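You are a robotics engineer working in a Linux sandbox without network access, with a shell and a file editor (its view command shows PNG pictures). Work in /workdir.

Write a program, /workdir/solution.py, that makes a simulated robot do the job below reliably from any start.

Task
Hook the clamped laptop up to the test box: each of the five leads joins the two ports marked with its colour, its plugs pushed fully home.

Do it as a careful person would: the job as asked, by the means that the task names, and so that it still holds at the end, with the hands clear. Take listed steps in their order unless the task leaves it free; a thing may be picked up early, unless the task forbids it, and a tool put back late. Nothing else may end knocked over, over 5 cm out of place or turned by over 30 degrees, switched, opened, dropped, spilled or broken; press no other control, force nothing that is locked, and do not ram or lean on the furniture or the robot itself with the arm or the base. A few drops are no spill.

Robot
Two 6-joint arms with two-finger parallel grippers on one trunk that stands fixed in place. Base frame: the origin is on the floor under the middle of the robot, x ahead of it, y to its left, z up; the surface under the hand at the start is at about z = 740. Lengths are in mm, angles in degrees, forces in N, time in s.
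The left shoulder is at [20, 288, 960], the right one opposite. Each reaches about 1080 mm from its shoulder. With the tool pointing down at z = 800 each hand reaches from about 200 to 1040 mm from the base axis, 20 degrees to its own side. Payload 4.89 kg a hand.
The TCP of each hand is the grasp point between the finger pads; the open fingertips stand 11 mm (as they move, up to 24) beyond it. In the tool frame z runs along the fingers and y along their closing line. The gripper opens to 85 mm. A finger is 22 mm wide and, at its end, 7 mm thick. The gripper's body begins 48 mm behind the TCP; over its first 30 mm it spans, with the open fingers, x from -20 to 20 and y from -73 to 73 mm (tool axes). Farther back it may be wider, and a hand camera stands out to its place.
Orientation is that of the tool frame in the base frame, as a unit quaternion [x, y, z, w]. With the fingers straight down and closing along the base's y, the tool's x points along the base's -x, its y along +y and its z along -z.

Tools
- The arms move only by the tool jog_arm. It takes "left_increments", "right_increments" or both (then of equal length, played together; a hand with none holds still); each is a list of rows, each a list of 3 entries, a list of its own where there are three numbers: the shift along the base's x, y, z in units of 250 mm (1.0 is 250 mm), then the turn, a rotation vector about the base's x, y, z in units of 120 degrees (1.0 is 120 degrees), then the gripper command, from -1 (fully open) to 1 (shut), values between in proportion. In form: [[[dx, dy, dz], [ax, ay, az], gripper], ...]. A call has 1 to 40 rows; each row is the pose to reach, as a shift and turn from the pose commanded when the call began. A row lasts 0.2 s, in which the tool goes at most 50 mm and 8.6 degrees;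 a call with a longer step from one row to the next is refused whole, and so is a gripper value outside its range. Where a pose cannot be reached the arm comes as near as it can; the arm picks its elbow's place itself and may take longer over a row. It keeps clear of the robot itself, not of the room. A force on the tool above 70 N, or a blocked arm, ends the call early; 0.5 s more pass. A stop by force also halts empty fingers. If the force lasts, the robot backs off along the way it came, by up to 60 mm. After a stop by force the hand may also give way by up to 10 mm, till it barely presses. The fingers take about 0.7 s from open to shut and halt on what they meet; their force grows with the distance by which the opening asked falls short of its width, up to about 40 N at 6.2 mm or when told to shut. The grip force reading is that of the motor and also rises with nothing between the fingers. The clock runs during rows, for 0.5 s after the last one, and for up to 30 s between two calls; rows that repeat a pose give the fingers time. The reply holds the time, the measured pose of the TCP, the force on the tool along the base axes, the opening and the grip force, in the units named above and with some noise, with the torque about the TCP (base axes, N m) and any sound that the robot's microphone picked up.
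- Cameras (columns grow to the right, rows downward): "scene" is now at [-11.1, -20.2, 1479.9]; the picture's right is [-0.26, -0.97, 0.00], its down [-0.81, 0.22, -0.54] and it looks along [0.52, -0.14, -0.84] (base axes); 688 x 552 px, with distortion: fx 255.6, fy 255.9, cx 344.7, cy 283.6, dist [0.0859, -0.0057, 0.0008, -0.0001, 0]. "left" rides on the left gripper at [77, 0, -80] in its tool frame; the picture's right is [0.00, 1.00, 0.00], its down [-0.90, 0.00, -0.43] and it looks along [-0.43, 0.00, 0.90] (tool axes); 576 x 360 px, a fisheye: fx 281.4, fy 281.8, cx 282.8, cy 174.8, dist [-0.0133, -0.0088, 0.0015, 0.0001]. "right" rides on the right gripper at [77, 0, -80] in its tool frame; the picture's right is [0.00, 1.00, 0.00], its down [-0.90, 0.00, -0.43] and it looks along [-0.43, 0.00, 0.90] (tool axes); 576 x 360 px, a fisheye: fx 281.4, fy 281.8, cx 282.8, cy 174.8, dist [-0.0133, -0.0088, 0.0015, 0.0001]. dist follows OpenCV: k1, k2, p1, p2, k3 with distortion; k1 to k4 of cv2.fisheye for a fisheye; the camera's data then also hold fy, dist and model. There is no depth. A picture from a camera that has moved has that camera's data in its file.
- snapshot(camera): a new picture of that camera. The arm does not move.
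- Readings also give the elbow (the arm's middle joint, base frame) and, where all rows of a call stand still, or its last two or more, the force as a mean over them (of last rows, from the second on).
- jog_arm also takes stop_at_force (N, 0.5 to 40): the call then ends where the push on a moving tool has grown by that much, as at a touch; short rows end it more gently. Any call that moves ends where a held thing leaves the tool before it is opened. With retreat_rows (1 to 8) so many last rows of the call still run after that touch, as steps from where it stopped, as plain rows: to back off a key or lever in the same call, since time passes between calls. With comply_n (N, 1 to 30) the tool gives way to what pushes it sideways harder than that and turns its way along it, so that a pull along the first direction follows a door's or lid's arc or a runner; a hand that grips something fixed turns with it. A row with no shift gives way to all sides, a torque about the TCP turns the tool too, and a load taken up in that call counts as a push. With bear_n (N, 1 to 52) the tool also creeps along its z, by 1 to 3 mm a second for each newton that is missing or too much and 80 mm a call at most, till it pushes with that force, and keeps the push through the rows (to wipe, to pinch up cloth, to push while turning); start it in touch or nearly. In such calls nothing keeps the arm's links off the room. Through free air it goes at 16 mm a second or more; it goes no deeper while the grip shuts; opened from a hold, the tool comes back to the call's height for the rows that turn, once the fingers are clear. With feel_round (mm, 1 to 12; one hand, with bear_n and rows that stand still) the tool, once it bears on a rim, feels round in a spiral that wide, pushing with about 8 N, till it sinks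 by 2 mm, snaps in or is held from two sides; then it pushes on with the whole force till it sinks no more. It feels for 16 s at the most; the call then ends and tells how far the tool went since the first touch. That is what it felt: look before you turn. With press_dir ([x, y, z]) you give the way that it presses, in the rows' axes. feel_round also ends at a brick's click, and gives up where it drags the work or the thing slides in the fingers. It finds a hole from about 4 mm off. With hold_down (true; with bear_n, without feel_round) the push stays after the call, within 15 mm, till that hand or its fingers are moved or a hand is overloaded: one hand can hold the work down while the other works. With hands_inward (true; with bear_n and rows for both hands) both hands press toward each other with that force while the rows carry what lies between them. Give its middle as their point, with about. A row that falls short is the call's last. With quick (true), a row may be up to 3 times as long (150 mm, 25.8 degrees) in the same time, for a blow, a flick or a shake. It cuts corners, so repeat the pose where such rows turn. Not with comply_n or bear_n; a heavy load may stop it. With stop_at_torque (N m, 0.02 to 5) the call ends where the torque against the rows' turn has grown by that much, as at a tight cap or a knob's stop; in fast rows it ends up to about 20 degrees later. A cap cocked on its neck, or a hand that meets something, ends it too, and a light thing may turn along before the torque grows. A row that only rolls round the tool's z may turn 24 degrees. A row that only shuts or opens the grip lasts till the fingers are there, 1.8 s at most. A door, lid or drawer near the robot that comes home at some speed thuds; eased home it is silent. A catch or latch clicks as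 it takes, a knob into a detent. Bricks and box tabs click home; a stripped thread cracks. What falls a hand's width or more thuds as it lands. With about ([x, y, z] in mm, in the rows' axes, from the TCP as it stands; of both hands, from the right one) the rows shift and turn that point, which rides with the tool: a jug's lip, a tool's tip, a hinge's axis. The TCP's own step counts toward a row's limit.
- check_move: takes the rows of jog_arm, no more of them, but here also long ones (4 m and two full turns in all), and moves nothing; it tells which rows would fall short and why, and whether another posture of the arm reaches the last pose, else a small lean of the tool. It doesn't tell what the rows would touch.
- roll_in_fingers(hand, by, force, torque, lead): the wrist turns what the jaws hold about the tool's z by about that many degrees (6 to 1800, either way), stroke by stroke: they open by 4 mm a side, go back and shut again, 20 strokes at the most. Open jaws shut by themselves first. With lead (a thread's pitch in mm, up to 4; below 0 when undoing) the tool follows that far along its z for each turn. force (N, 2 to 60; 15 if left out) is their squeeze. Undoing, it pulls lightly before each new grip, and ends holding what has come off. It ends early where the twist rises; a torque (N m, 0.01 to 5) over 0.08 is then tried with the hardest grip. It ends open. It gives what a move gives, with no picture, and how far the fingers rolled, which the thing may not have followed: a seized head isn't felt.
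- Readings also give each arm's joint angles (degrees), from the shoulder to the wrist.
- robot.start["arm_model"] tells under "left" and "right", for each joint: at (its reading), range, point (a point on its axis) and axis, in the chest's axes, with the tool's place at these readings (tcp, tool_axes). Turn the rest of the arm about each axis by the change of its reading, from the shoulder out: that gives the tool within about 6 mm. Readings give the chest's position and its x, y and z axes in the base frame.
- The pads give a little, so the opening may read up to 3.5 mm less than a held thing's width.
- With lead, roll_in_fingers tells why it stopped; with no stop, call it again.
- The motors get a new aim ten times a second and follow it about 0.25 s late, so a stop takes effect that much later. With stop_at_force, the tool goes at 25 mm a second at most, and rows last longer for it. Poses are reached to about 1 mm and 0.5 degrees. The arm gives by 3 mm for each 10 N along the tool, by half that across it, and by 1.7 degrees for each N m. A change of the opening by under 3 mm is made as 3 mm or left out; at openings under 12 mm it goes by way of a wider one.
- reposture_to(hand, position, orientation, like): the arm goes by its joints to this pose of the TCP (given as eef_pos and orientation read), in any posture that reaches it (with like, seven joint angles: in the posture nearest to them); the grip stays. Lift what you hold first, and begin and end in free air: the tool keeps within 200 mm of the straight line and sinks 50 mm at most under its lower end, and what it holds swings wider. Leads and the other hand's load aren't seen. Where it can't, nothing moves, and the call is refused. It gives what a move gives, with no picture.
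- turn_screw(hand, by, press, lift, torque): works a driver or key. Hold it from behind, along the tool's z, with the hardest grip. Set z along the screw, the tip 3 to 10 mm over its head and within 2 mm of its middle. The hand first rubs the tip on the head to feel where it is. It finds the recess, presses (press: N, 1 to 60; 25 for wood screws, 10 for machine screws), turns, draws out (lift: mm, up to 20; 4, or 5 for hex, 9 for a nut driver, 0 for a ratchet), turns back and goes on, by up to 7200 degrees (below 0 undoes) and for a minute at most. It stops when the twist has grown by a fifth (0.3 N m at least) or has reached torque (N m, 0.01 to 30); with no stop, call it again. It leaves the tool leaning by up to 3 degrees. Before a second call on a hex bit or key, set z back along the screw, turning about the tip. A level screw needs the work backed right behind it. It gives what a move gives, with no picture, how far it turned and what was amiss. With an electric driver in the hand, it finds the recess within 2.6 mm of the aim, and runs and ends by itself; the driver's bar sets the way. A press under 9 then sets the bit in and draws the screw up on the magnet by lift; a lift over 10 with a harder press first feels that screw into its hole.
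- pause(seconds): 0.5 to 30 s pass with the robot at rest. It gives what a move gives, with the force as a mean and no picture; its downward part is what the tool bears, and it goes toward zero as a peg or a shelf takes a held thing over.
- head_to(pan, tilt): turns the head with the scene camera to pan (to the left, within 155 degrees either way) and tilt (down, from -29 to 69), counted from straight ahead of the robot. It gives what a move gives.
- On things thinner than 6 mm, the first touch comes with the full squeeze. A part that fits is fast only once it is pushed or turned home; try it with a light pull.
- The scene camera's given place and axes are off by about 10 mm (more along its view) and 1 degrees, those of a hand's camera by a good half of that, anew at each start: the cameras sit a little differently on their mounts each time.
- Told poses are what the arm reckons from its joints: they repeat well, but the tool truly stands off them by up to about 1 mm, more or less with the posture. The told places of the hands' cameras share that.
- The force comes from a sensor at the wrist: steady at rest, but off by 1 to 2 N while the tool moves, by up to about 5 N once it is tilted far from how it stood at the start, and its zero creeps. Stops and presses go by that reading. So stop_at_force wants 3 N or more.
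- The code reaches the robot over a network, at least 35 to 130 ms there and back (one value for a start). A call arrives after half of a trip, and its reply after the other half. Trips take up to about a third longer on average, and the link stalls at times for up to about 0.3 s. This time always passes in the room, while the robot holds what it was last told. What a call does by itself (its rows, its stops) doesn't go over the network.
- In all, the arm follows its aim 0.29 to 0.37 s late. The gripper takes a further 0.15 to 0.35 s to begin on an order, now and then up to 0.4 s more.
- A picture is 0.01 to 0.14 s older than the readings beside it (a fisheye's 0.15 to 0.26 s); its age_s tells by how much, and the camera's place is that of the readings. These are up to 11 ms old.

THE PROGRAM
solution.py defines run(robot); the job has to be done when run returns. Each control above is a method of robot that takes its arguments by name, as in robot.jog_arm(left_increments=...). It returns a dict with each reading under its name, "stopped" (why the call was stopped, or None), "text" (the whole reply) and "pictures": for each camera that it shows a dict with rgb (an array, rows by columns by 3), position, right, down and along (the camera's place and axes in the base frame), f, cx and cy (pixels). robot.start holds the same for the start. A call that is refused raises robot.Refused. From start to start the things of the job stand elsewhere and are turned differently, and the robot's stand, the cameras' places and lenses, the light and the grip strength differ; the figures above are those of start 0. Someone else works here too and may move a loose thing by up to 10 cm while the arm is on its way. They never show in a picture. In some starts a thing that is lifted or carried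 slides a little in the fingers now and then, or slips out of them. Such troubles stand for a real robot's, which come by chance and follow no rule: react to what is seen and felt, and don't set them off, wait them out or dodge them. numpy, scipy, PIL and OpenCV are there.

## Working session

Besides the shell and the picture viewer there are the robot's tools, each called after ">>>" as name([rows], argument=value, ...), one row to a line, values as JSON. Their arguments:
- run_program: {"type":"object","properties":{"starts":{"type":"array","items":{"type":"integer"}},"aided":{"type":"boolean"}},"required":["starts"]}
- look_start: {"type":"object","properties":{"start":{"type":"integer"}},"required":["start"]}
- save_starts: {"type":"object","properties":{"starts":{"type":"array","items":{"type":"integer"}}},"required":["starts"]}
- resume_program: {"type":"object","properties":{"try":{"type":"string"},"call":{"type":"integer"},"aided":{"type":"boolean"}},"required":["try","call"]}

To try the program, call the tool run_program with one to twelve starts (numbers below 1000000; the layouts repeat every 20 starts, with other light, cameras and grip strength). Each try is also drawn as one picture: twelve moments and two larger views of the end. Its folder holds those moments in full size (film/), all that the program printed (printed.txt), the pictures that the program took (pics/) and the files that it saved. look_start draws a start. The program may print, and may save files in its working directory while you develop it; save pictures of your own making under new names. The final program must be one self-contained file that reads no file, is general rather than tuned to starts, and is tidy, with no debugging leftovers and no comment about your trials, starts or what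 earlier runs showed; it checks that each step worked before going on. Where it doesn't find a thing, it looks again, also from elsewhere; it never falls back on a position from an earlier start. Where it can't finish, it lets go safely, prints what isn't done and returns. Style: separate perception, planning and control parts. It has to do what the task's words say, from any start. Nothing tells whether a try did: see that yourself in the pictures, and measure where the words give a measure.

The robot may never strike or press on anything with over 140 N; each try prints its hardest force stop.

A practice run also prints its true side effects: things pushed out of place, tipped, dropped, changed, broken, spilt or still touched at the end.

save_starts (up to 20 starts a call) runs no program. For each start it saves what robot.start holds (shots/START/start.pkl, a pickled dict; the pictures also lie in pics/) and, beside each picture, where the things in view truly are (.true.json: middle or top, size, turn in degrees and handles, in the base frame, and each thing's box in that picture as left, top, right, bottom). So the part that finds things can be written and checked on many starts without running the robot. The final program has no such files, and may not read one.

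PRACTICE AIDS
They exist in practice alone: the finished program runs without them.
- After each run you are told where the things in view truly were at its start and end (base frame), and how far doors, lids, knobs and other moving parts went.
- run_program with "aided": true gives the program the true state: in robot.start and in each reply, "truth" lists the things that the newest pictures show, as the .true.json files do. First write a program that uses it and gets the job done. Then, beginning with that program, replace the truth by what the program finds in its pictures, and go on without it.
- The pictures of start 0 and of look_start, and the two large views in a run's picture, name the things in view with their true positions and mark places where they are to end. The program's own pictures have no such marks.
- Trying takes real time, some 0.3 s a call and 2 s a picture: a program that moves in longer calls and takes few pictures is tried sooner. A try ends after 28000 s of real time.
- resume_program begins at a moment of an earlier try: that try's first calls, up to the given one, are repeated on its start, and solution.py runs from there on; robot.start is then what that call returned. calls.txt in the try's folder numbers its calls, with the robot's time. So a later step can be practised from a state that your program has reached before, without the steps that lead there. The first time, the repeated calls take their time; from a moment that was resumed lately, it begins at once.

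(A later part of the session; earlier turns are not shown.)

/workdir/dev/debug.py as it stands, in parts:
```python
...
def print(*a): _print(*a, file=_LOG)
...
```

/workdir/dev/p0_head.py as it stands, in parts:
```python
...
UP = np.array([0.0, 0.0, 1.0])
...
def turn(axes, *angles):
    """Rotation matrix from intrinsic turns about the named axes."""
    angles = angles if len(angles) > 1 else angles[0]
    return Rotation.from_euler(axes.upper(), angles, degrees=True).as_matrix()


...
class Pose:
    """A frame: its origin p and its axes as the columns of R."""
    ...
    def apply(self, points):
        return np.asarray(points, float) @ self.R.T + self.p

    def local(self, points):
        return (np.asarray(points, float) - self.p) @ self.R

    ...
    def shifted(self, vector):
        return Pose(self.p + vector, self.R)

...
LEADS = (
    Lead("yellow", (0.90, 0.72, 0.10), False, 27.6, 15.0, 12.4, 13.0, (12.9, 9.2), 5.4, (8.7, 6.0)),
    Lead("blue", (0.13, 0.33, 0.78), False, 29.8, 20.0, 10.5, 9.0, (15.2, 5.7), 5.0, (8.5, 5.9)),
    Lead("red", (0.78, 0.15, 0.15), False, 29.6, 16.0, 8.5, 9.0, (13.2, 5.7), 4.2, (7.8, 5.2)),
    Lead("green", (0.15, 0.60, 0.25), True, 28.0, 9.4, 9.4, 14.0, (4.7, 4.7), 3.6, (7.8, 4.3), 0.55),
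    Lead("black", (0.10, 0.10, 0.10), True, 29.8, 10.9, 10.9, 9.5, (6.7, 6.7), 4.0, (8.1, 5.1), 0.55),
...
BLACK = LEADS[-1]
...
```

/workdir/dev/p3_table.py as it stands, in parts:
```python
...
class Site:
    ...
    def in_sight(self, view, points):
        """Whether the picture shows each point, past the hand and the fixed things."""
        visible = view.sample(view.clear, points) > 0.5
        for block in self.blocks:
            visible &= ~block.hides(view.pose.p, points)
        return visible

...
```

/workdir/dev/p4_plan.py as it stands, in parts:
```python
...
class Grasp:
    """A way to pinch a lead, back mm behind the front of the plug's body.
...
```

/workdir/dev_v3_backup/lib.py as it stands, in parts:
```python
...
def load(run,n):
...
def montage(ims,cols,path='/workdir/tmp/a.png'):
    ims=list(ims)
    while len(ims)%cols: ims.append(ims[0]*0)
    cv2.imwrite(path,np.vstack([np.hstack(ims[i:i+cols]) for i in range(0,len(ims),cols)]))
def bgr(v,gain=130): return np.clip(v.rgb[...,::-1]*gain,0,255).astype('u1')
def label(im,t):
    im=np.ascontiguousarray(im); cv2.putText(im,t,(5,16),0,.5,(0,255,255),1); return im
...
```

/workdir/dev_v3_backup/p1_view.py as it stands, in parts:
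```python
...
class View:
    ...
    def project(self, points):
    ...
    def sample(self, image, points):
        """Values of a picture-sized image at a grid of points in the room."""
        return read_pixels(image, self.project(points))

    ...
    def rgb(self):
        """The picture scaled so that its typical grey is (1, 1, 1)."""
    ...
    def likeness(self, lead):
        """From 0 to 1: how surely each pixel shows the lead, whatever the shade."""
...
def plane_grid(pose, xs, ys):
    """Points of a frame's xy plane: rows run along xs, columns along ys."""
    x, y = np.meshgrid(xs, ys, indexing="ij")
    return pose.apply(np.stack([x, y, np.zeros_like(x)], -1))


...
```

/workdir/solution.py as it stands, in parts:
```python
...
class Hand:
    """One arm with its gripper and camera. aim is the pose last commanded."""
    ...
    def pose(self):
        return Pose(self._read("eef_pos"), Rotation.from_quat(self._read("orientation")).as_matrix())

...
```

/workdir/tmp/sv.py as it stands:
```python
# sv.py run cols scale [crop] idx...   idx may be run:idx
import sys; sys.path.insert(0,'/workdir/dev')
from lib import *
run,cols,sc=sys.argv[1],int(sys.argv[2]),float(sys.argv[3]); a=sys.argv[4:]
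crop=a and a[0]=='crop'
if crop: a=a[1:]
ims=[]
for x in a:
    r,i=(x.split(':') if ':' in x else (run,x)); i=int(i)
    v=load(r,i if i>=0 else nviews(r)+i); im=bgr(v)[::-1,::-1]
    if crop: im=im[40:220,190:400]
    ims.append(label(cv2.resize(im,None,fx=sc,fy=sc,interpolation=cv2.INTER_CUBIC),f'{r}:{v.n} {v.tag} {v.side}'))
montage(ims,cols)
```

View /workdir/tmp/a.png

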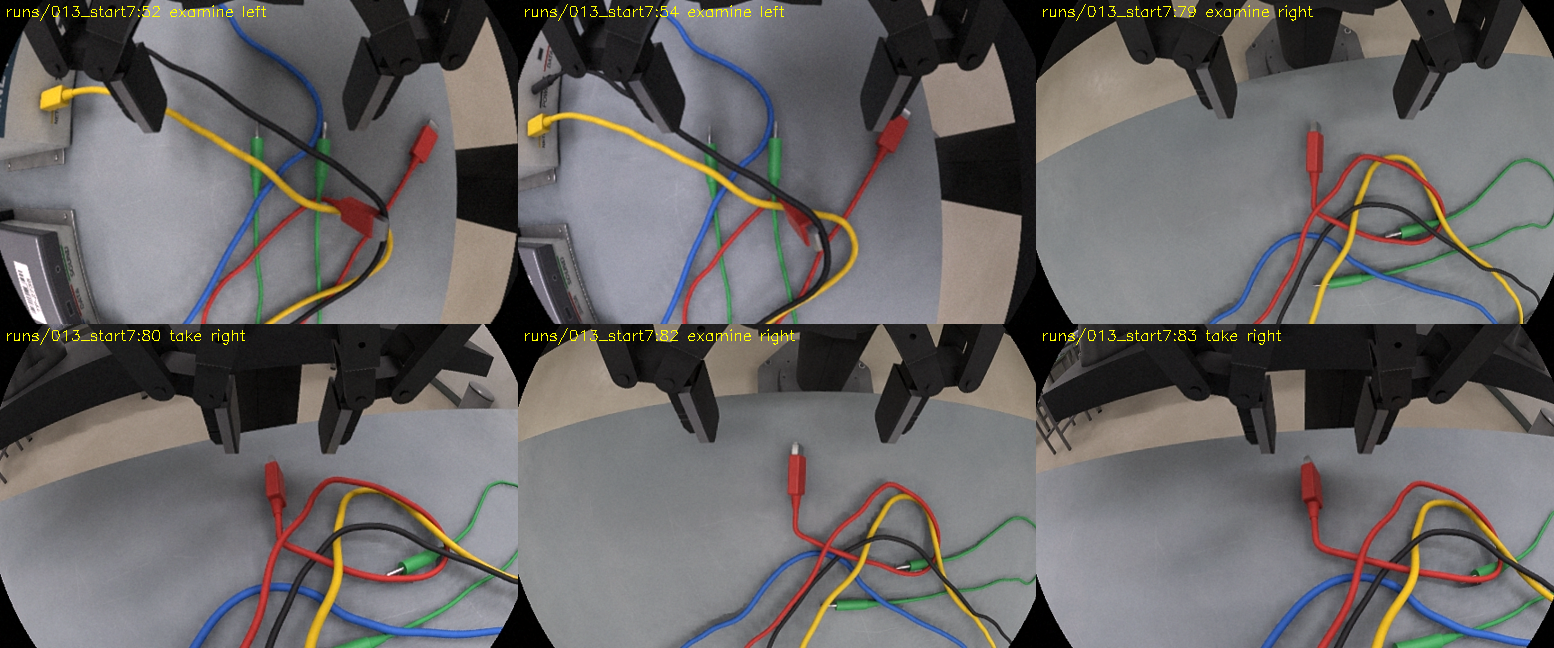

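```bash
cd /workdir && cat > tmp/pin.py <<'E'
# pin.py run:view... : overlay of the planned fingers on the examine view
import sys,re; sys.path.insert(0,'/workdir/dev')
from lib import *
ims=[]
for a in sys.argv[1:]:
    run,n=a.split(':'); run='runs/'+run; L=open(run+'/log.txt').read().split('\n')
    i=next(k for k,l in enumerate(L) if f'examine  -> [v{n},' in l)
    m=next(re.search(r'Grasp\(\[(.*?)\]\[(.*?)\] (\S+) (\S+)',l) for l in L[i:] if 'Grasp(' in l)
    tool=Pose(np.array(m.group(1).split(),float),turn('zyx',*np.array(m.group(2).split(),float))); op=float(m.group(3))
    v=load(run,int(n)); im=cv2.resize(bgr(v),None,fx=3,fy=3,interpolation=cv2.INTER_CUBIC); im=cv2.copyMakeBorder(im,200,200,200,200,0)
    for s in (1,-1):
        q=v.project(tool.apply([[x,s*y,23.8] for x,y in ((-11,op/2),(11,op/2),(11,op/2+7),(-11,op/2+7))]))*3+201
        cv2.polylines(im,[q.astype(np.int32)],True,(255,255,255),1)
    c=(v.project(tool.apply([0,0,23.8]))*3+201).astype(int).clip(180,np.array(im.shape[1::-1])-181)
    ims.append(label(im[c[1]-180:c[1]+180,c[0]-180:c[0]+180][::-1,::-1],a))
montage(ims,4)
E
grep -B9 "missed the" runs/013_start12/log.txt runs/013_start18/log.txt | grep examine | cut -c1-80
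grep -h -A3 -E "pick_grasp.* +0\. +-?180\. *\] " runs/013_*/log.txt | grep -E "pick_grasp| to " | sed -E 's/ M \[.*\] op/ op/' | awk '/pick_grasp/{g=$0; n=0; next} {n++; if(n==1) z=$0; if(n==2){split(z,a,"at "); split($0,b," op "); print substr(g,24,62) " | " substr(a[2],1,45) " op " b[2]}}' | head -40
```

```text
runs/013_start12/log.txt-   examine  -> [v57, Move(red [377.2  36.9 744.6][-63.6
runs/013_start18/log.txt-   examine  -> [v54, Move(red [406.7 -72.6 744.2][-65.4
([ 519.3 -101.4  763.8][157.   0. 180.] 15.00 79.80 28.87 [-72 | [ 519.8 -101.6  764.1] F [-0.3  0.4  0.8] op  op 4.1 43.7 
([402.4  24.9 763.8][101.7   0.  180. ] 20.20 71.60 29.62 [-12 | [402.2  24.8 764. ] F [-0.2 -0.5  0.3] op 20. op 2.9 43.7 
([322.3 -12.7 763.8][ 98.1   0.  180. ] 20.00 199.80 91.11 [-2 | [322.2 -12.5 763.7] F [0.6 0.1 1.3] op 20.3 0 op 3.2 43.8 
([361.  -35.2 763.9][-116.3    0.   180. ] 14.00 47.80 47.62 [ | [361.3 -35.1 763.9] F [0.8 0.2 0.7] op 14.5 0 op 6.1 41.3 
([337.  132.1 764.2][101.4   0.  180. ] 14.20 103.60 114.38 [- | [337.  131.8 770.4] F [-0.5 -0.5 -0.3] op 13. op 0.0 26.3 
([333.6 147.7 764.2][ 104.2    0.  -180. ] 14.20 119.60 89.17  | [334.1 147.7 765.6] F [-1.  -0.2  1.9] op 14. op 3.2 32.3 
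([458.5 -14.5 762.8][ 37.5   0.  180. ] 23.40 16.00 7.16 [34.5 | [458.5 -14.8 763.6] F [-0.6  0.6  0.8] op 23. op 9.1 38.2 
([304.3  41.6 763.1][-153.9    0.  -180. ] 20.20 119.60 40.82  | [304.4  41.3 764. ] F [0.  0.  0.8] op 20.3 0 op 3.2 38.3 
([444.9  64.4 763.6][ -91.7    0.  -180. ] 15.00 55.80 19.74 [ | [445.1  64.  764.7] F [-0.1  0.3  1. ] op 14. op 3.5 38.1 
([420.3  60.6 763.6][ 79.1   0.  180. ] 20.60 10.00 77.12 [65. | [420.3  60.7 769. ] F [0.1 0.1 2.1] op 20.3 0 op 15.9 37.7 
([ 481.6 -120.2  763.6][ 162.8    0.  -180. ] 15.00 63.80 24.7 | [ 482.1 -120.2  765.7] F [-0.3  0.5  2.1] op  op 3.7 40.8 
([384.8  88.9 763.6][102.2   0.  180. ] 14.20 79.60 47.71 [-7. | [385.   88.6 764.3] F [0.  0.  0.9] op 13.9 0 op 2.8 40.9 
([245.2 178.  762.8][106.2   0.  180. ] 30.00 16.00 22.12 [53. | [245.9 177.6 763.5] F [0.6 0.3 0.9] op 29.4 0 op 16.1 41.0 
([338.8  44.1 763.6][ 61.6   0.  180. ] 19.60 94.00 29.80 [ 33 | [338.7  44.1 764.1] F [0.6 0.4 1.3] op 20.1 0 op 2.5 41.1 
([420.7 -96.5 763. ][156.7   0.  180. ] 21.00 119.80 32.02 [-9 | [420.7 -96.2 764.1] F [ 0.2 -0.3  1.4] op 21. op 3.9 41.3 
([416.6  83.7 763. ][102.   0. 180.] 20.20 95.60 27.67 [-20.8  | [416.5  83.7 763.5] F [ 0.2 -0.7  1. ] op 20. op 3.3 40.3 
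([363.3  46.  763. ][105.7   0.  180. ] 20.20 71.60 22.93 [ 20 | [363.   45.6 763.7] F [-0.3  0.1  0.9] op 20. op 3.3 40.8 
([385.3 -21.3 763.8][102.6   0.  180. ] 14.20 55.60 74.60 [-53 | [386.  -21.5 769.1] F [0.8 0.9 2.6] op 14.9 0 op 0.0 31.8 
([431.8  85.1 763.7][154.4   0.  180. ] 20.20 103.60 142.36 [  | [431.6  85.2 764. ] F [1.1 0.8 1. ] op 20.5 0 op 4.1 40.0 
([458.5  48.7 763.7][136.7   0.  180. ] 20.20 63.60 117.58 [ 9 | [459.   48.5 768.3] F [0.5 1.8 1.8] op 20.0 0 op 3.2 40.0 
([491.5 219.5 763.2][ 76.   0. 180.] 21.40 53.60 18.12 [-35.   | [492.1 219.2 763.9] F [0.  0.1 0.7] op 21.2 0 op 3.6 36.9 
([407.9 111.9 763.2][-137.2    0.  -180. ] 21.40 149.60 162.92 | [408.2 111.7 772.8] F [-0.4  0.   0.6] op 21. op 4.0 37.9 
([413.8 113.2 763.2][-136.4    0.   180. ] 21.40 141.60 203.58 | [414.2 113.  764.3] F [0.4 0.1 0.7] op 20.8 0 op 3.6 36.5 
([341.1 105.8 763.2][123.9   0.  180. ] 20.20 71.60 31.98 [-53 | [340.9 105.8 763.8] F [-0.3 -0.7  0.2] op 20. op 3.2 36.8 
([376.4  83.6 763.3][-140.6    0.  -180. ] 15.40 173.60 254.83 | [376.6  83.9 771.9] F [0.5 0.4 1.7] op 15.2 0 op 4.0 37.0 
([311.4 140.9 763.3][ 98.8   0.  180. ] 14.20 103.60 53.82 [-7 | [311.5 141.1 764.3] F [0.1 0.  0.5] op 14.0 0 op 3.2 37.0 
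([258.5 222.1 763.3][ 95.1   0.  180. ] 13.60 46.00 17.71 [91. | [258.4 222.3 764.4] F [0.2 0.2 0.8] op 13.2 0 op 5.6 33.8 
([248.2 185.6 763. ][106.3   0.  180. ] 23.40 16.00 10.25 [89. | [248.6 185.3 764.1] F [-0.2 -0.8 -0.8] op 23. op 9.2 36.9 
([568.2 107.4 763.3][162.5   0.  180. ] 21.40 53.60 19.37 [-72 | [567.8 107.2 764. ] F [0.  0.5 0.8] op 21.1 0 op 3.1 43.2 
([390.2 250.4 763.5][  72.7    0.  -180. ] 14.20 191.60 65.22  | [390.4 250.3 766.2] F [ 1.2 -0.5  2.5] op 13. op 2.0 43.3 
([ 404.2 -164.2  763.7][-57.8   0.  180. ] 20.00 119.80 48.82  | [ 404.3 -164.3  763.9] F [-0.4  0.5  0.2] op  op 3.1 42.6 
([ 313.9 -285.3  763.7][-95.7   0.  180. ] 21.00 47.80 18.78 [ | [ 314.3 -285.4  764.2] F [0.8 0.  0.5] op 20. op 6.8 40.7 
([524.   99.6 763.5][ 81.1   0.  180. ] 21.40 69.60 24.92 [-17 | [523.9 100.1 764. ] F [-0.8  1.1  1.2] op 22. op 3.1 39.8 
([487.3  23.1 763.6][  88.1    0.  -180. ] 19.60 118.00 52.13  | [487.1  23.7 767.7] F [-0.3  0.2  2.6] op 19. op 0.0 32.5 
([442.1   2.5 763.6][ 94.5   0.  180. ] 19.60 94.00 37.03 [12. | [442.2   2.4 767.5] F [-0.6  0.1  2.3] op 19. op 0.0 31.1 
([493.8  46.9 763.7][ 79.4   0.  180. ] 13.60 142.00 58.35 [65 | [494.2  46.4 768.1] F [-0.5  0.4  2.4] op 13. op 0.0 31.3 
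([444.2 -22.  763.7][ 86.9   0.  180. ] 13.60 70.00 36.76 [12. | [444.2 -21.4 764.3] F [-0.3 -0.1  1.5] op 13. op 2.4 39.3 
([452.   75.9 763.7][111.6   0.  180. ] 13.60 102.00 60.11 [-9 | [451.9  75.8 767.7] F [-0.5  0.3  2.4] op 13. op 0.0 30.7 
([452.   75.3 763.7][109.3   0.  180. ] 13.60 102.00 76.09 [-9 | [451.9  74.9 767.2] F [-0.5 -0.2  1.7] op 13. op 0.0 34.0 
([396.5 -54.5 763.5][-13.4   0.  180. ] 20.60 10.00 259.00 [-3 | [396.4 -54.6 769. ] F [-0.4 -0.5  2.2] op 19. op 9.2 39.7 
```

```bash
cd /workdir && python tmp/pin.py 013_start7:52 013_start7:54 013_start7:56 013_start7:58 013_start7:60 013_start7:62 013_start12:57 013_start18:54
```

```text
(no output)
```

View /workdir/tmp/a.png

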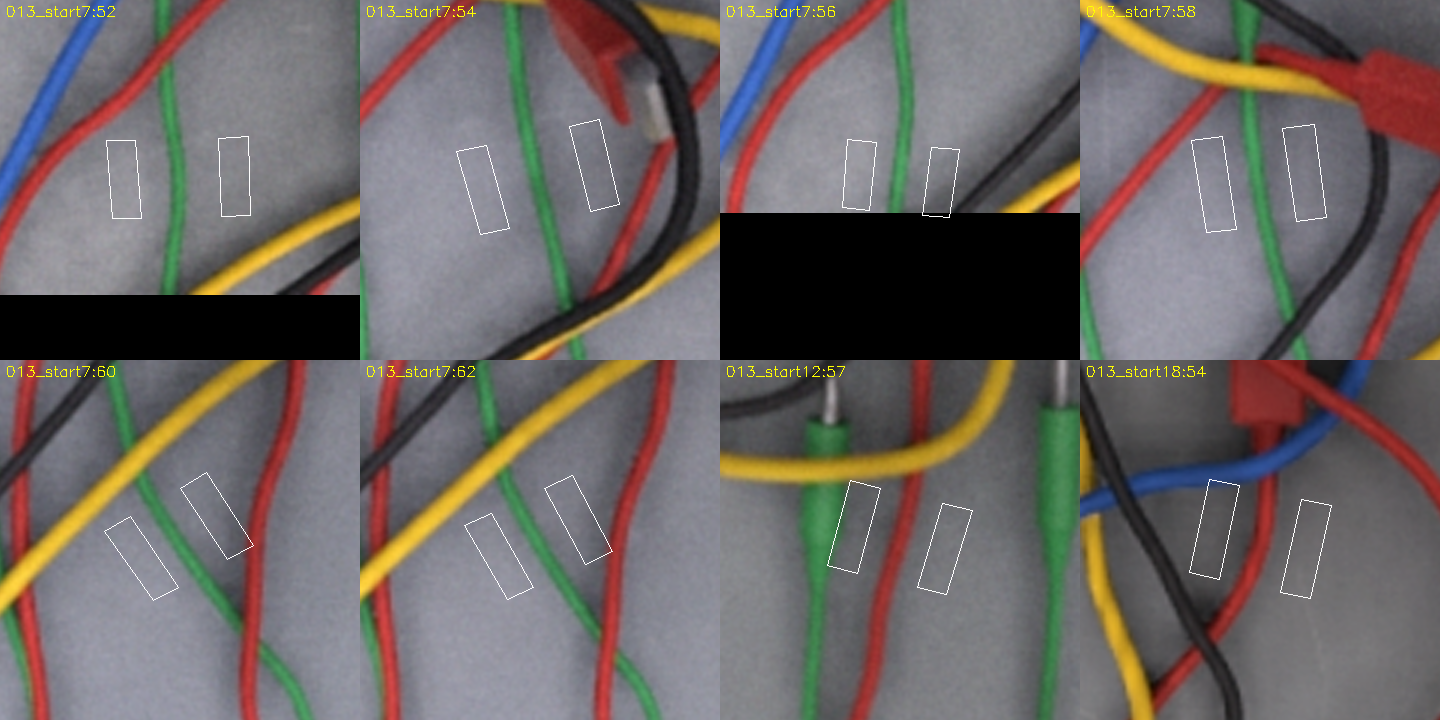

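```bash
cd /workdir && grep -B9 -A3 "was stopped" runs/013_start7/log.txt | cut -c1-230; echo; grep -B8 "cannot get to its" runs/013_start7/log.txt | cut -c1-200 | head -12; echo; grep -B6 "hand fell short" runs/013_start7/log.txt | cut -c1-200; echo; grep -B22 -m1 "push  -> False" runs/013_start18/log.txt | cut -c1-170
```

```text
#993 lay_aside right red [-15.2  -0.   21.7][180. -13. 180.] -50.00
#993 set_down right [ 361.3 -198.7  771.3][   0.3    8.3 -129.3] 20.00
      #994 to [ 362.8 -186.   791.3] at [ 362.7 -186.1  791.2] F [ 0.6  0.2 -1.1] M [-0.01, 0.1, 0.0] op 8.8 39.7 
      #995 to [ 361.3 -198.7  791.3] at [ 362.3 -189.7  791. ] F [ 0.8 -0.3 -1.5] M [0.11, 0.12, 0.07] op 8.8 40.8 
      #996 to [ 361.3 -198.7  772.8] at [ 362.4 -189.9  773.3] F [ 0.8 -0.3 -1.6] M [0.1, 0.12, 0.07] op 8.8 39.6 
      #997 to [ 361.3 -198.7  772.8] at [ 362.5 -189.9  773.3] F [ 0.7 -0.2 -1.3] M [0.14, 0.14, 0.08] op 18.8 0.0 
      #998 to [ 363.7 -218.1  813.5] at [ 363.2 -192.5  782.8] F [ 0.6  0.2 -2.1] M [0.1, 0.1, 0.04] op 18.8 0.1 
#998 inspect 
      check: right hand would fall short: row 5, 6 (row 5: joint 6 at its end (1 is at the shoulder); short by 39.0 mm and 169.0 degrees; anoth
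Trying again: the right hand was stopped: stopped in row 35 (right hand): the force on the tool passed its limit at 70 N (the readings are from after the stop); the commanded pose is now the measured one
#1001 let_go right
#1002 choose 
      ranks v157 red (340,-176,168) 0.75=64

      #556 to [ 376.8 -176.1  772.8] at [ 377.1 -175.6  773.2] F [ 0.9 -0.9  0.4] M [0.05, 0.02, 0.04] op 8.8 40.4 
      #557 to [ 376.8 -176.1  772.8] at [ 377.1 -175.6  773.2] F [ 0.8 -0.8  0.2] M [0.06, 0.01, 0.02] op 18.8 0.0 
      #558 to [ 382.9 -194.6  813.5] at [ 382.6 -194.9  813.9] F [ 0.5 -1.   0. ] M [0.14, 0.01, -0.02] op 18.8 0.1 
#558 choose 
      check: left hand would fall short: row 1 (row 1: joint 3 at its end (1 is at the shoulder); short by 22.0 mm and 0.0 degrees; another pos
      check: left hand would fall short: row 1 (row 1: joint 3 at its end (1 is at the shoulder); short by 22.0 mm and 0.0 degrees; another pos
      check: left hand would fall short: row 1 (row 1: joint 3 at its end (1 is at the shoulder); short by 22.0 mm and 0.0 degrees; another pos
      check: left hand would fall short: row 1 (row 1: joint 3 at its end (1 is at the shoulder); short by 22.0 mm and 0.0 degrees; another pos
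Trying again: the left hand cannot get to its viewpoint
--
      #795 to [ 364.6 -205.3  772.9] at [ 364.7 -205.9  772.6] F [ 1.1 -0.9 -0.4] M [0.11, 0.07, 0.09] op 8.8 39.4 
      #796 to [ 364.6 -205.3  772.9] at [ 364.7 -205.9  772.6] F [ 1.2 -1.  -0.4] M [0.15, 0.08, 0.09] op 18.8 0.0 

      #869 to [ 392.3 -196.7  791.3] at [ 372.6 -187.6  791.5] F [ 0.2  0.2 -1.3] M [-0.01, 0.06, 0.04] op 8.8 39.9 
      #870 to [ 392.3 -196.7  772.8] at [ 372.8 -187.6  772.6] F [ 1.  -0.5 -1.1] M [0.08, 0.16, 0.08] op 8.8 40.0 
      #871 to [ 392.3 -196.7  772.8] at [ 372.8 -187.6  772.6] F [ 0.7 -0.4 -1. ] M [0.11, 0.1, 0.06] op 18.8 0.0 
      #872 to [ 395.4 -215.9  813.5] at [ 373.7 -190.7  782.8] F [ 0.4 -0.1 -1.9] M [0.11, 0.09, 0.02] op 18.8 0.1 
#872 inspect 
      check: right hand would fall short: row 5, 6 (row 5: joint 6 at its end (1 is at the shoulder); short by 35.0 mm and 168.0 degrees; anoth
Trying again: the right hand fell short

   examine  -> [v66, Move(red [480.   25.3 744.5][104.9   0.8  -0.6] laptop 48.69 True)]
   pick_grasp  -> Grasp([485.2   5.7 765.5][-75.1  13.  180. ] 20.60 15.50 86.41 None)
   fit_lying red -> Fit([479.8  25.2 747.6][104.9   7.2  -1.7] 0.79)
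      #386 to [484.4   8.  770.2] at [484.7   7.8 770.4] F [0.7 0.9 0.8] M [-0.1, 0.07, 0.01] op 20.5 0.2 
      #387 to [484.4   8.  770.2] at [484.7   7.9 770.6] F [0.8 1.2 1.1] M [-0.14, 0.06, 0.01] op 16.7 39.5 
   pinch  -> True
   take  -> [[-15.1   0.   25. ][180. -14. 180.], -1.66]
#387 bring right laptop red [-15.1   0.   25. ][180. -14. 180.]
      #388 to [484.4   8.  773.2] at [484.6   8.  772.7] F [0.3 0.8 0.1] M [-0.1, 0.02, 0.0] op 16.7 39.9 
      #389 to [490.  -13.3 773.2] at [489.4 -12.6 773.7] F [0.6 2.4 1.5] M [-0.16, 0.11, -0.02] op 16.7 40.4 
      #390 to [490.  -13.3 782.2] at [490.2 -13.6 781.6] F [ 0.6  0.9 -0.1] M [-0.13, 0.09, 0.0] op 16.7 39.9 
      #391 to [490.  -13.3 871.6] at [489.4 -13.7 871. ] F [ 0.5  0.3 -0.2] M [-0.06, 0.07, -0.01] op 16.7 40.1 
      #392 to [529.   86.8 871.6] at [529.2  87.  871.3] F [-0.9  0.1 -0.3] M [-0.02, -0.13, 0.0] op 16.7 40.1 
      #393 to [560.   86.9 871.6] at [559.5  86.8 871.1] F [-1.1  0.4  0. ] M [-0.06, -0.16, 0.0] op 16.7 40.2 
      #394 to [560.   86.9 801.6] at [559.7  86.8 801.8] F [-0.9  0.   0.1] M [-0.01, -0.11, 0.01] op 16.7 39.5 
      #395 to [560.   86.9 801.6] at [559.6  86.8 801.8] F [-0.9  0.1  0.1] M [-0.02, -0.11, 0.01] op 16.7 39.9 
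   held v68 steady [-0.5  0.5 -0.4 -0.3 -1.3 -0.1] 0.58
   bring  -> [-14.5   0.5  25.2][-179.9  -12.7  179.7]
#396 plug_in right laptop red [-14.5   0.5  25.2][-179.9  -12.7  179.7]
      #398 to [577.6  86.6 802.2] at [574.2  86.3 801.9] F [-12.1  -1.4   2. ] M [-0.12, 0.09, -0.01] op 16.7 39.2 
      #399 to [580.6  86.6 802.2] at [574.3  86.3 802. ] F [-18.2  -2.1   3.1] M [-0.09, 0.18, 0.01] op 16.7 39.8 
      #400 to [575.1  86.6 802.2] at [574.   86.3 801.6] F [-4.   0.   0.1] M [-0.05, -0.04, 0.02] op 16.7 40.0 
   push  -> False
```

```bash
cd /workdir && cat > tmp/ops.py <<'E'
import re,glob,sys,collections,numpy as np
D=collections.defaultdict(list)
for f in sorted(sum((glob.glob(a+'/log.txt') for a in sys.argv[1:]),[])):
    L=open(f).read().split('\n')
    for i,l in enumerate(L):
        m=re.match(r'#\d+ plug_in \w+ (\w+) (\w+)',l)
        if m:
            c=[x for x in m.groups() if x not in('laptop','box')][0]
            D[c].append(float(re.search(r' op (\S+)',L[i-3] if ' op ' in L[i-3] else L[i+1]).group(1)))
for c,v in D.items(): print(c,len(v),np.percentile(v,[0,5,50,95,100]).round(1),sorted(v)[-4:])
E
python tmp/ops.py 'runs/012_*' 'runs/013_*'; sed -n 996,1004p runs/013_start7/calls.txt; python - <<'E'
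import pickle
d=pickle.load(open('/workdir/shots/0/start.pkl','rb'))
for s in ('left','right'):
    m=d['arm_model'][s]; print(s,{k:v for k,v in m.items() if k!='joints'} if isinstance(m,dict) else '')
    for j in (m.get('joints') or []): print('  ',j)
E
python tmp/sv.py runs/013_start7 3 0.9 155 156 157
```

```text
yellow 48 [14.7 14.7 15.1 15.4 15.4] [15.3, 15.4, 15.4, 15.4]
blue 48 [19.8 19.8 20.  20.1 20.5] [20.1, 20.1, 20.5, 20.5]
green 47 [9.1 9.2 9.6 9.7 9.8] [9.7, 9.7, 9.8, 9.8]
black 48 [10.6 10.7 10.8 10.9 10.9] [10.9, 10.9, 10.9, 10.9]
red 46 [15.8 15.9 16.  16.2 16.7] [16.1, 16.3, 16.4, 16.7]
996 1815.3 s jog_arm
997 1816.8 s jog_arm
998 1818.0 s jog_arm
999 1818.1 s check_move
1000 1818.1 s check_move
1001 1826.4 s jog_arm
1002 1828.0 s jog_arm
1003 1828.0 s check_move
1004 1830.4 s jog_arm
left {'at': [16.8, 7.98, 0.0, 90.72, 98.66, 90.01, 16.8], 'range': [[-170.0, 170.0], [-95.0, 112.0], [0.0, 0.0], [2.0, 164.0], [-66.0, 273.0], [-170.0, 170.0], [-175.0, 175.0]], 'point': [[60.0, 420.0, 0.0], [20.1, 287.9, 0.0], [20.1, 287.9, 0.0], [114.5, 396.2, 420.9], [485.4, 284.3, 361.6], [448.7, 162.7, 361.6], [544.4, 133.8, 261.5]], 'axis': [[0.0, 0.0, -1.0], [0.289, 0.9573, 0.0], [0.0, 0.0, 0.0], [0.289, 0.9573, 0.0], [-0.289, -0.9573, 0.0], [0.9573, -0.289, -0.0007], [0.0006, -0.0003, 1.0]], 'slides': [False, False, False, False, False, False, False], 'tcp': [544.3, 133.9, 119.5], 'tool_axes': [[-1.0, -0.0001, 0.0006], [-0.0001, 1.0, 0.0003], [-0.0006, 0.0003, -1.0]]}
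right {'at': [-3.32, 12.98, 0.0, 83.32, 96.28, 89.99, -3.39], 'range': [[-170.0, 170.0], [-95.0, 112.0], [0.0, 0.0], [2.0, 164.0], [-66.0, 273.0], [-170.0, 170.0], [-175.0, 175.0]], 'point': [[60.0, -420.0, 0.0], [68.0, -282.2, 0.0], [68.0, -282.2, 0.0], [155.7, -418.5, 414.1], [544.7, -441.1, 371.1], [552.0, -314.3, 371.1], [651.9, -320.1, 271.1]], 'axis': [[0.0, 0.0, 1.0], [0.0579, 0.9983, 0.0], [0.0, 0.0, 0.0], [0.0579, 0.9983, 0.0], [-0.0579, -0.9983, 0.0], [-0.9983, 0.0579, 0.0003], [-0.0003, 0.0001, -1.0]], 'slides': [False, False, False, False, False, False, False], 'tcp': [651.8, -320.1, 129.1], 'tool_axes': [[-1.0, -0.0013, 0.0003], [-0.0013, 1.0, 0.0001], [-0.0003, 0.0001, -1.0]]}
```

View /workdir/tmp/a.png

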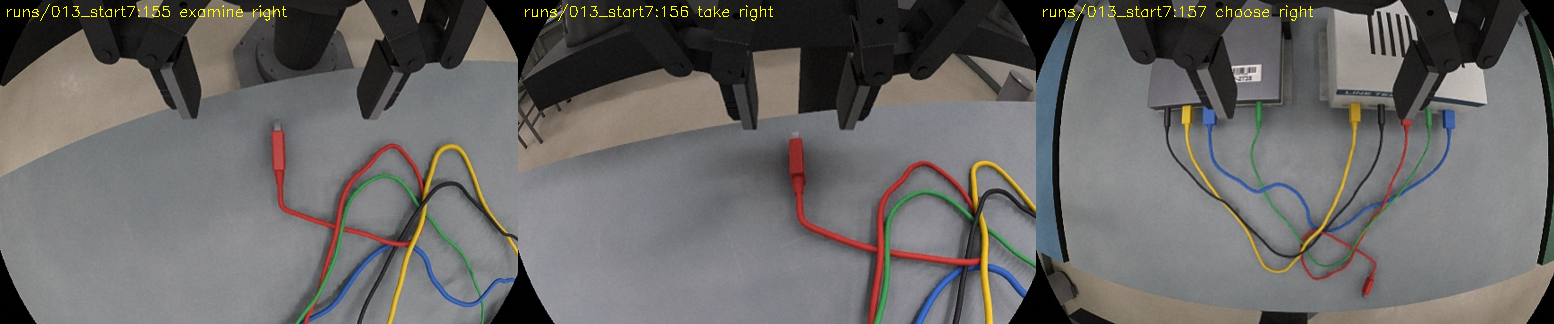

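```bash
cd /workdir && cat dev/p[0-9]*.py > solution.py && cat >> solution.py <<'E'

def run(robot):
    np.set_printoptions(precision=1, suppress=True)
    h = Hand(robot, "right"); h.asked = 18.8
    def show(tag):
        r = h.reading
        print(tag, h.pose.p, Rotation.from_matrix(h.pose.R).as_euler('ZYX', degrees=True), r['right_joint angles'], r['stopped'], [l for l in r['text'].split('\n') if l.split(':')[0] not in r])
    def rel(v, n=4):
        h.reading = robot.jog_arm(right_increments=[[(np.array(v) * (i + 1) / n / 250).tolist(), [0, 0, 0], 0.56] for i in range(n)] + [[(np.array(v) / 250).tolist(), [0, 0, 0], 0.56]] * 2); show(v)
    show('start')
    print(robot.check_move(right_increments=[[[0.01, -0.078, 0.163], [0, 0, 0], 0.56]])['text'])
    rel([2.4, -19.4, 40.7]); rel([0, 0, 0]); rel([0, 40, 0]); rel([0, 0, 40]); rel([0, 0, 0]); rel([100, 0, 0]); rel([0, 0, 0])
    print(sorted(h.reading))
E
```

```text
(no output)
```

>>> resume_program(try="runs/013_start7", call=997, aided=true)

```text
start 7: the program ran to its end; ended at 1830 s after 8 calls; force stops 0; side effects: none; picture: runs/014_start7/film.png
truly, at the start (base frame, mm): black power lead middle [366.0, -394.0, 743.0]; black power plug middle [396.0, -240.0, 745.0], turned -7.0 degrees; black power plug middle [364.0, -234.0, 745.0], turned -6.0 degrees; yellow network lead middle [606.0, 178.0, 743.0]; yellow network plug middle [600.0, 13.0, 746.0], turned 149.0 degrees; yellow network plug middle [559.0, 38.0, 746.0], turned 149.0 degrees; blue video lead middle [470.0, -273.0, 743.0]; blue video plug middle [578.0, -155.0, 745.0], turned -34.0 degrees; blue video plug middle [538.0, -129.0, 745.0], turned -34.0 degrees; red data lead middle [463.0, 23.0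, 744.0]; red data plug middle [380.0, -114.0, 744.0], turned 140.0 degrees; red data plug middle [343.0, -83.0, 744.0], turned 140.0 degrees; green sound lead middle [469.0, 80.0, 742.0]; green sound plug middle [482.0, -83.0, 745.0], turned 175.0 degrees; green sound plug middle [434.0, -79.0, 745.0], turned 176.0 degrees
truly, at the end (base frame, mm): black power lead middle [508.0, -25.0, 759.0]; black power plug middle [640.0, -180.0, 782.0], turned -91.0 degrees; black power plug middle [640.0, 151.0, 782.0], turned -88.0 degrees; yellow network lead middle [497.0, -19.0, 759.0]; yellow network plug middle [642.0, 113.0, 782.0], turned -89.0 degrees; yellow network plug middle [642.0, -139.0, 782.0], turned -92.0 degrees; blue video lead middle [530.0, -110.0, 769.0]; blue video plug middle [639.0, -299.0, 782.0], turned -91.0 degrees; blue video plug middle [638.0, 75.0, 782.0], turned -88.0 degrees; red data lead middle [456.0, -144.0, 752.0]; red data plug middle [359.0, -163.0, 749.0], turned 61.0 degrees; red data plug middle [639.0, -220.0, 782.0], turned -90.0 degrees; green sound lead middle [501.0, -113.0, 757.0]; green sound plug middle [643.0, -1.0, 782.0], turned -90.0 degrees; green sound plug middle [643.0, -260.0, 782.0], turned -90.0 degrees
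start [ 362.5 -189.8  773.3] [  -5.3   10.7 -156.1] [-0.9, 13.3, 0.0, 146.4, 150.8, 65.3, -175.4] None []
right hand would fall short: row 1 (row 1: joint 6 at its end (1 is at the shoulder); short by 35.0 mm and 0.0 degrees; another posture of the arm reaches the last pose)
[2.4, -19.4, 40.7] [ 363.  -192.6  783.3] [  -5.6   10.7 -156.4] [-1.2, 10.9, 0.0, 146.2, 148.3, 65.6, -175.2] None []
[0, 0, 0] [ 362.9 -192.5  783.3] [  -5.6   10.7 -156.4] [-1.2, 10.9, 0.0, 146.2, 148.3, 65.6, -175.3] None []
[0, 40, 0] [ 363.3 -152.   783.4] [  -5.6   10.7 -156.3] [5.6, 13.5, 0.0, 143.9, 151.8, 64.7, -167.9] None []
[0, 0, 40] [ 362.5 -152.8  823.2] [  -5.6   10.7 -156.4] [5.5, 5.5, 0.0, 142.4, 142.2, 64.8, -168.0] None []
[0, 0, 0] [ 362.5 -152.8  823.2] [  -5.6   10.7 -156.4] [5.5, 5.5, 0.0, 142.4, 142.2, 64.8, -168.0] None []
[100, 0, 0] [ 462.8 -152.9  823. ] [  -5.6   10.7 -156.4] [4.2, 15.8, 0.0, 128.2, 137.7, 64.9, -169.3] None []
[0, 0, 0] [ 462.7 -152.9  823. ] [  -5.6   10.7 -156.4] [4.2, 15.8, 0.0, 128.2, 137.7, 64.9, -169.3] None []
['chest axes', 'chest position', 'head pan, tilt', 'left_eef_pos', 'left_elbow', 'left_force', 'left_gripper_force', 'left_joint angles', 'left_mean force', 'left_moment', 'left_opening', 'left_orientation', 'pictures', "right joints allow a turn about the tool's z of", 'right_eef_pos', 'right_elbow', 'right_force', 'right_gripper_force', 'right_joint angles', 'right_mean force', 'right_moment', 'right_opening', 'right_orientation', 'stopped', 'text', 'time_s', 'truth']
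```

```bash
cd /workdir && for f in runs/012_start*/log.txt runs/013_start{3,12,16,19}/log.txt; do awk -v f=$f '/fit_lying/{fl=$0; if(w && index($0,c)){print "      next:" substr($0,13,70); w=0}} /lay_aside/ && $NF ~ /^-?[0-9.]+$/ {print substr(f,6,12) substr(fl,13,70) " -> roll " $NF; w=1; c=$4}' $f; done; grep -E "fit_lying red" runs/013_start7/log.txt | cut -c22-80 | tail -17 | awk '{printf "%s | ", $0} NR%3==0{print ""}'
```

```text
013_start3/l blue -> Fit([416.8 -59.5 750.6][110.8   1.   90. ] 0.97) -> roll -50.00
      next: blue -> Fit([426.4 -53.8 750.6][109.1   0.6  89.6] 0.95)
013_start3/l blue -> Fit([426.4 -53.8 750.6][109.1   0.6  89.6] 0.95) -> roll -50.00
      next: blue -> Fit([437.6 -47.2 750.7][104.3  -1.8  86.9] 0.93)
013_start3/l blue -> Fit([437.6 -47.2 750.7][104.3  -1.8  86.9] 0.93) -> roll 50.00
      next: blue -> Fit([433.2 -54.1 745. ][106.5   0.3   0.4] 0.97)
013_start12/ blue -> Fit([ 432.4 -104.5  750.2][112.3   0.5  89.2] 0.96) -> roll 50.00
      next: blue -> Fit([ 435.3 -105.4  745.2][112.8   0.3  -0.5] 0.97)
it([ 355.4 -161.5  748.7][-178.1    0.4   73.1] 0.98) | it([ 356.4 -151.9  749.1][175.1   0.9  68.8] 0.99) | it([ 357.5 -156.6  749.2][178.4  -1.   99.9] 0.78) | 
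it([ 360.  -159.9  748.5][-177.6    0.5   76.8] 0.99) | it([ 343.3 -193.4  748. ][-178.1    0.8   86.2] 0.98) | it([ 342.8 -181.8  748.6][173.3   0.2  94. ] 0.85) | 
it([ 342.2 -175.2  748.5][170.1   0.7  94.9] 0.87) | it([ 339.7 -180.7  748.5][172.4  -0.1  92.4] 0.96) | it([ 353.1 -176.1  748.7][168.8   0.9  95.9] 0.84) | 
it([ 349.1 -183.   748.2][171.9   0.8  93.8] 0.91) | it([ 349.2 -177.1  748.1][169.6  -0.2  92.3] 0.94) | it([ 346.9 -182.7  748.3][171.9  -0.5  92.3] 0.90) | 
it([ 346.3 -176.7  748.6][168.1  -0.3  93.1] 0.93) | it([ 343.3 -182.5  748.3][170.2   0.2  91.3] 0.94) | it([ 343.2 -175.1  748.6][166.3   0.3  93.1] 0.92) | 
it([ 340.2 -180.9  748.4][168.8   0.1  91.5] 0.95) | it([ 357.8 -173.8  747.8][164.6  -0.4  93.5] 0.85) | 
```

```bash
cd /workdir && cat > tmp/hull.py <<'E'
import sys,re; sys.path.insert(0,'/workdir/dev')
from lib import *
ims=[]
for a in sys.argv[1:]:
    run,n=a.split(':'); run='runs/'+run; n=int(n); L=open(run+'/log.txt').read().split('\n')
    i=next(k for k,l in enumerate(L) if f'examine  -> [v{n},' in l)
    m=next(re.search(r'Grasp\(\[(.*?)\]\[(.*?)\] (\S+) (\S+)',l) for l in L[i:] if 'Grasp(' in l)
    tool=Pose(np.array(m.group(1).split(),float),turn('zyx',*np.array(m.group(2).split(),float))); op=float(m.group(3))
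    v=load(run,n); k=n-1
    while load(run,k).tag!='choose': k-=1
    while load(run,k-1).tag=='choose': k-=1
    o=load(run,k); site=v.site; plane=Pose([*tool.p[:2],site.table_z]); xs=np.arange(-60,60.)
    im=np.full((120,120,3),110,'u1')
    for h in (3,10,17,24,31,38,45):
        g=plane_grid(plane.shifted(h*UP),xs,xs); sv=site.in_sight(v,g); so=site.in_sight(o,g)
        for lead in LEADS:
            a1=v.sample(v.likeness(lead),g); a2=o.sample(o.likeness(lead),g)
            t=(a1>.6)&sv if h==3 else ((a1>.6)|~sv)&((a2>.6)|~so)&(sv|so)
            im[t]=np.array(lead.rgb[::-1])*(170 if h==3 else 255)+(0 if h==3 else 40)*(lead is BLACK)
    im=cv2.resize(im,None,fx=3,fy=3,interpolation=cv2.INTER_NEAREST)
    for s in (1,-1):
        q=(plane.local(tool.apply([[x,s*y,23.8] for x,y in ((-11,op/2),(11,op/2),(11,op/2+7),(-11,op/2+7))]))[:,1::-1]+60.5)*3
        cv2.polylines(im,[q.astype(np.int32)],True,(255,255,255),1)
    ims.append(label(im[::-1,::-1],a))
montage(ims,4)
E
python tmp/hull.py 013_start7:52 013_start7:54 013_start7:56 013_start7:58 013_start7:60 013_start7:62 013_start12:57 013_start18:54
```

```text
(no output)
```

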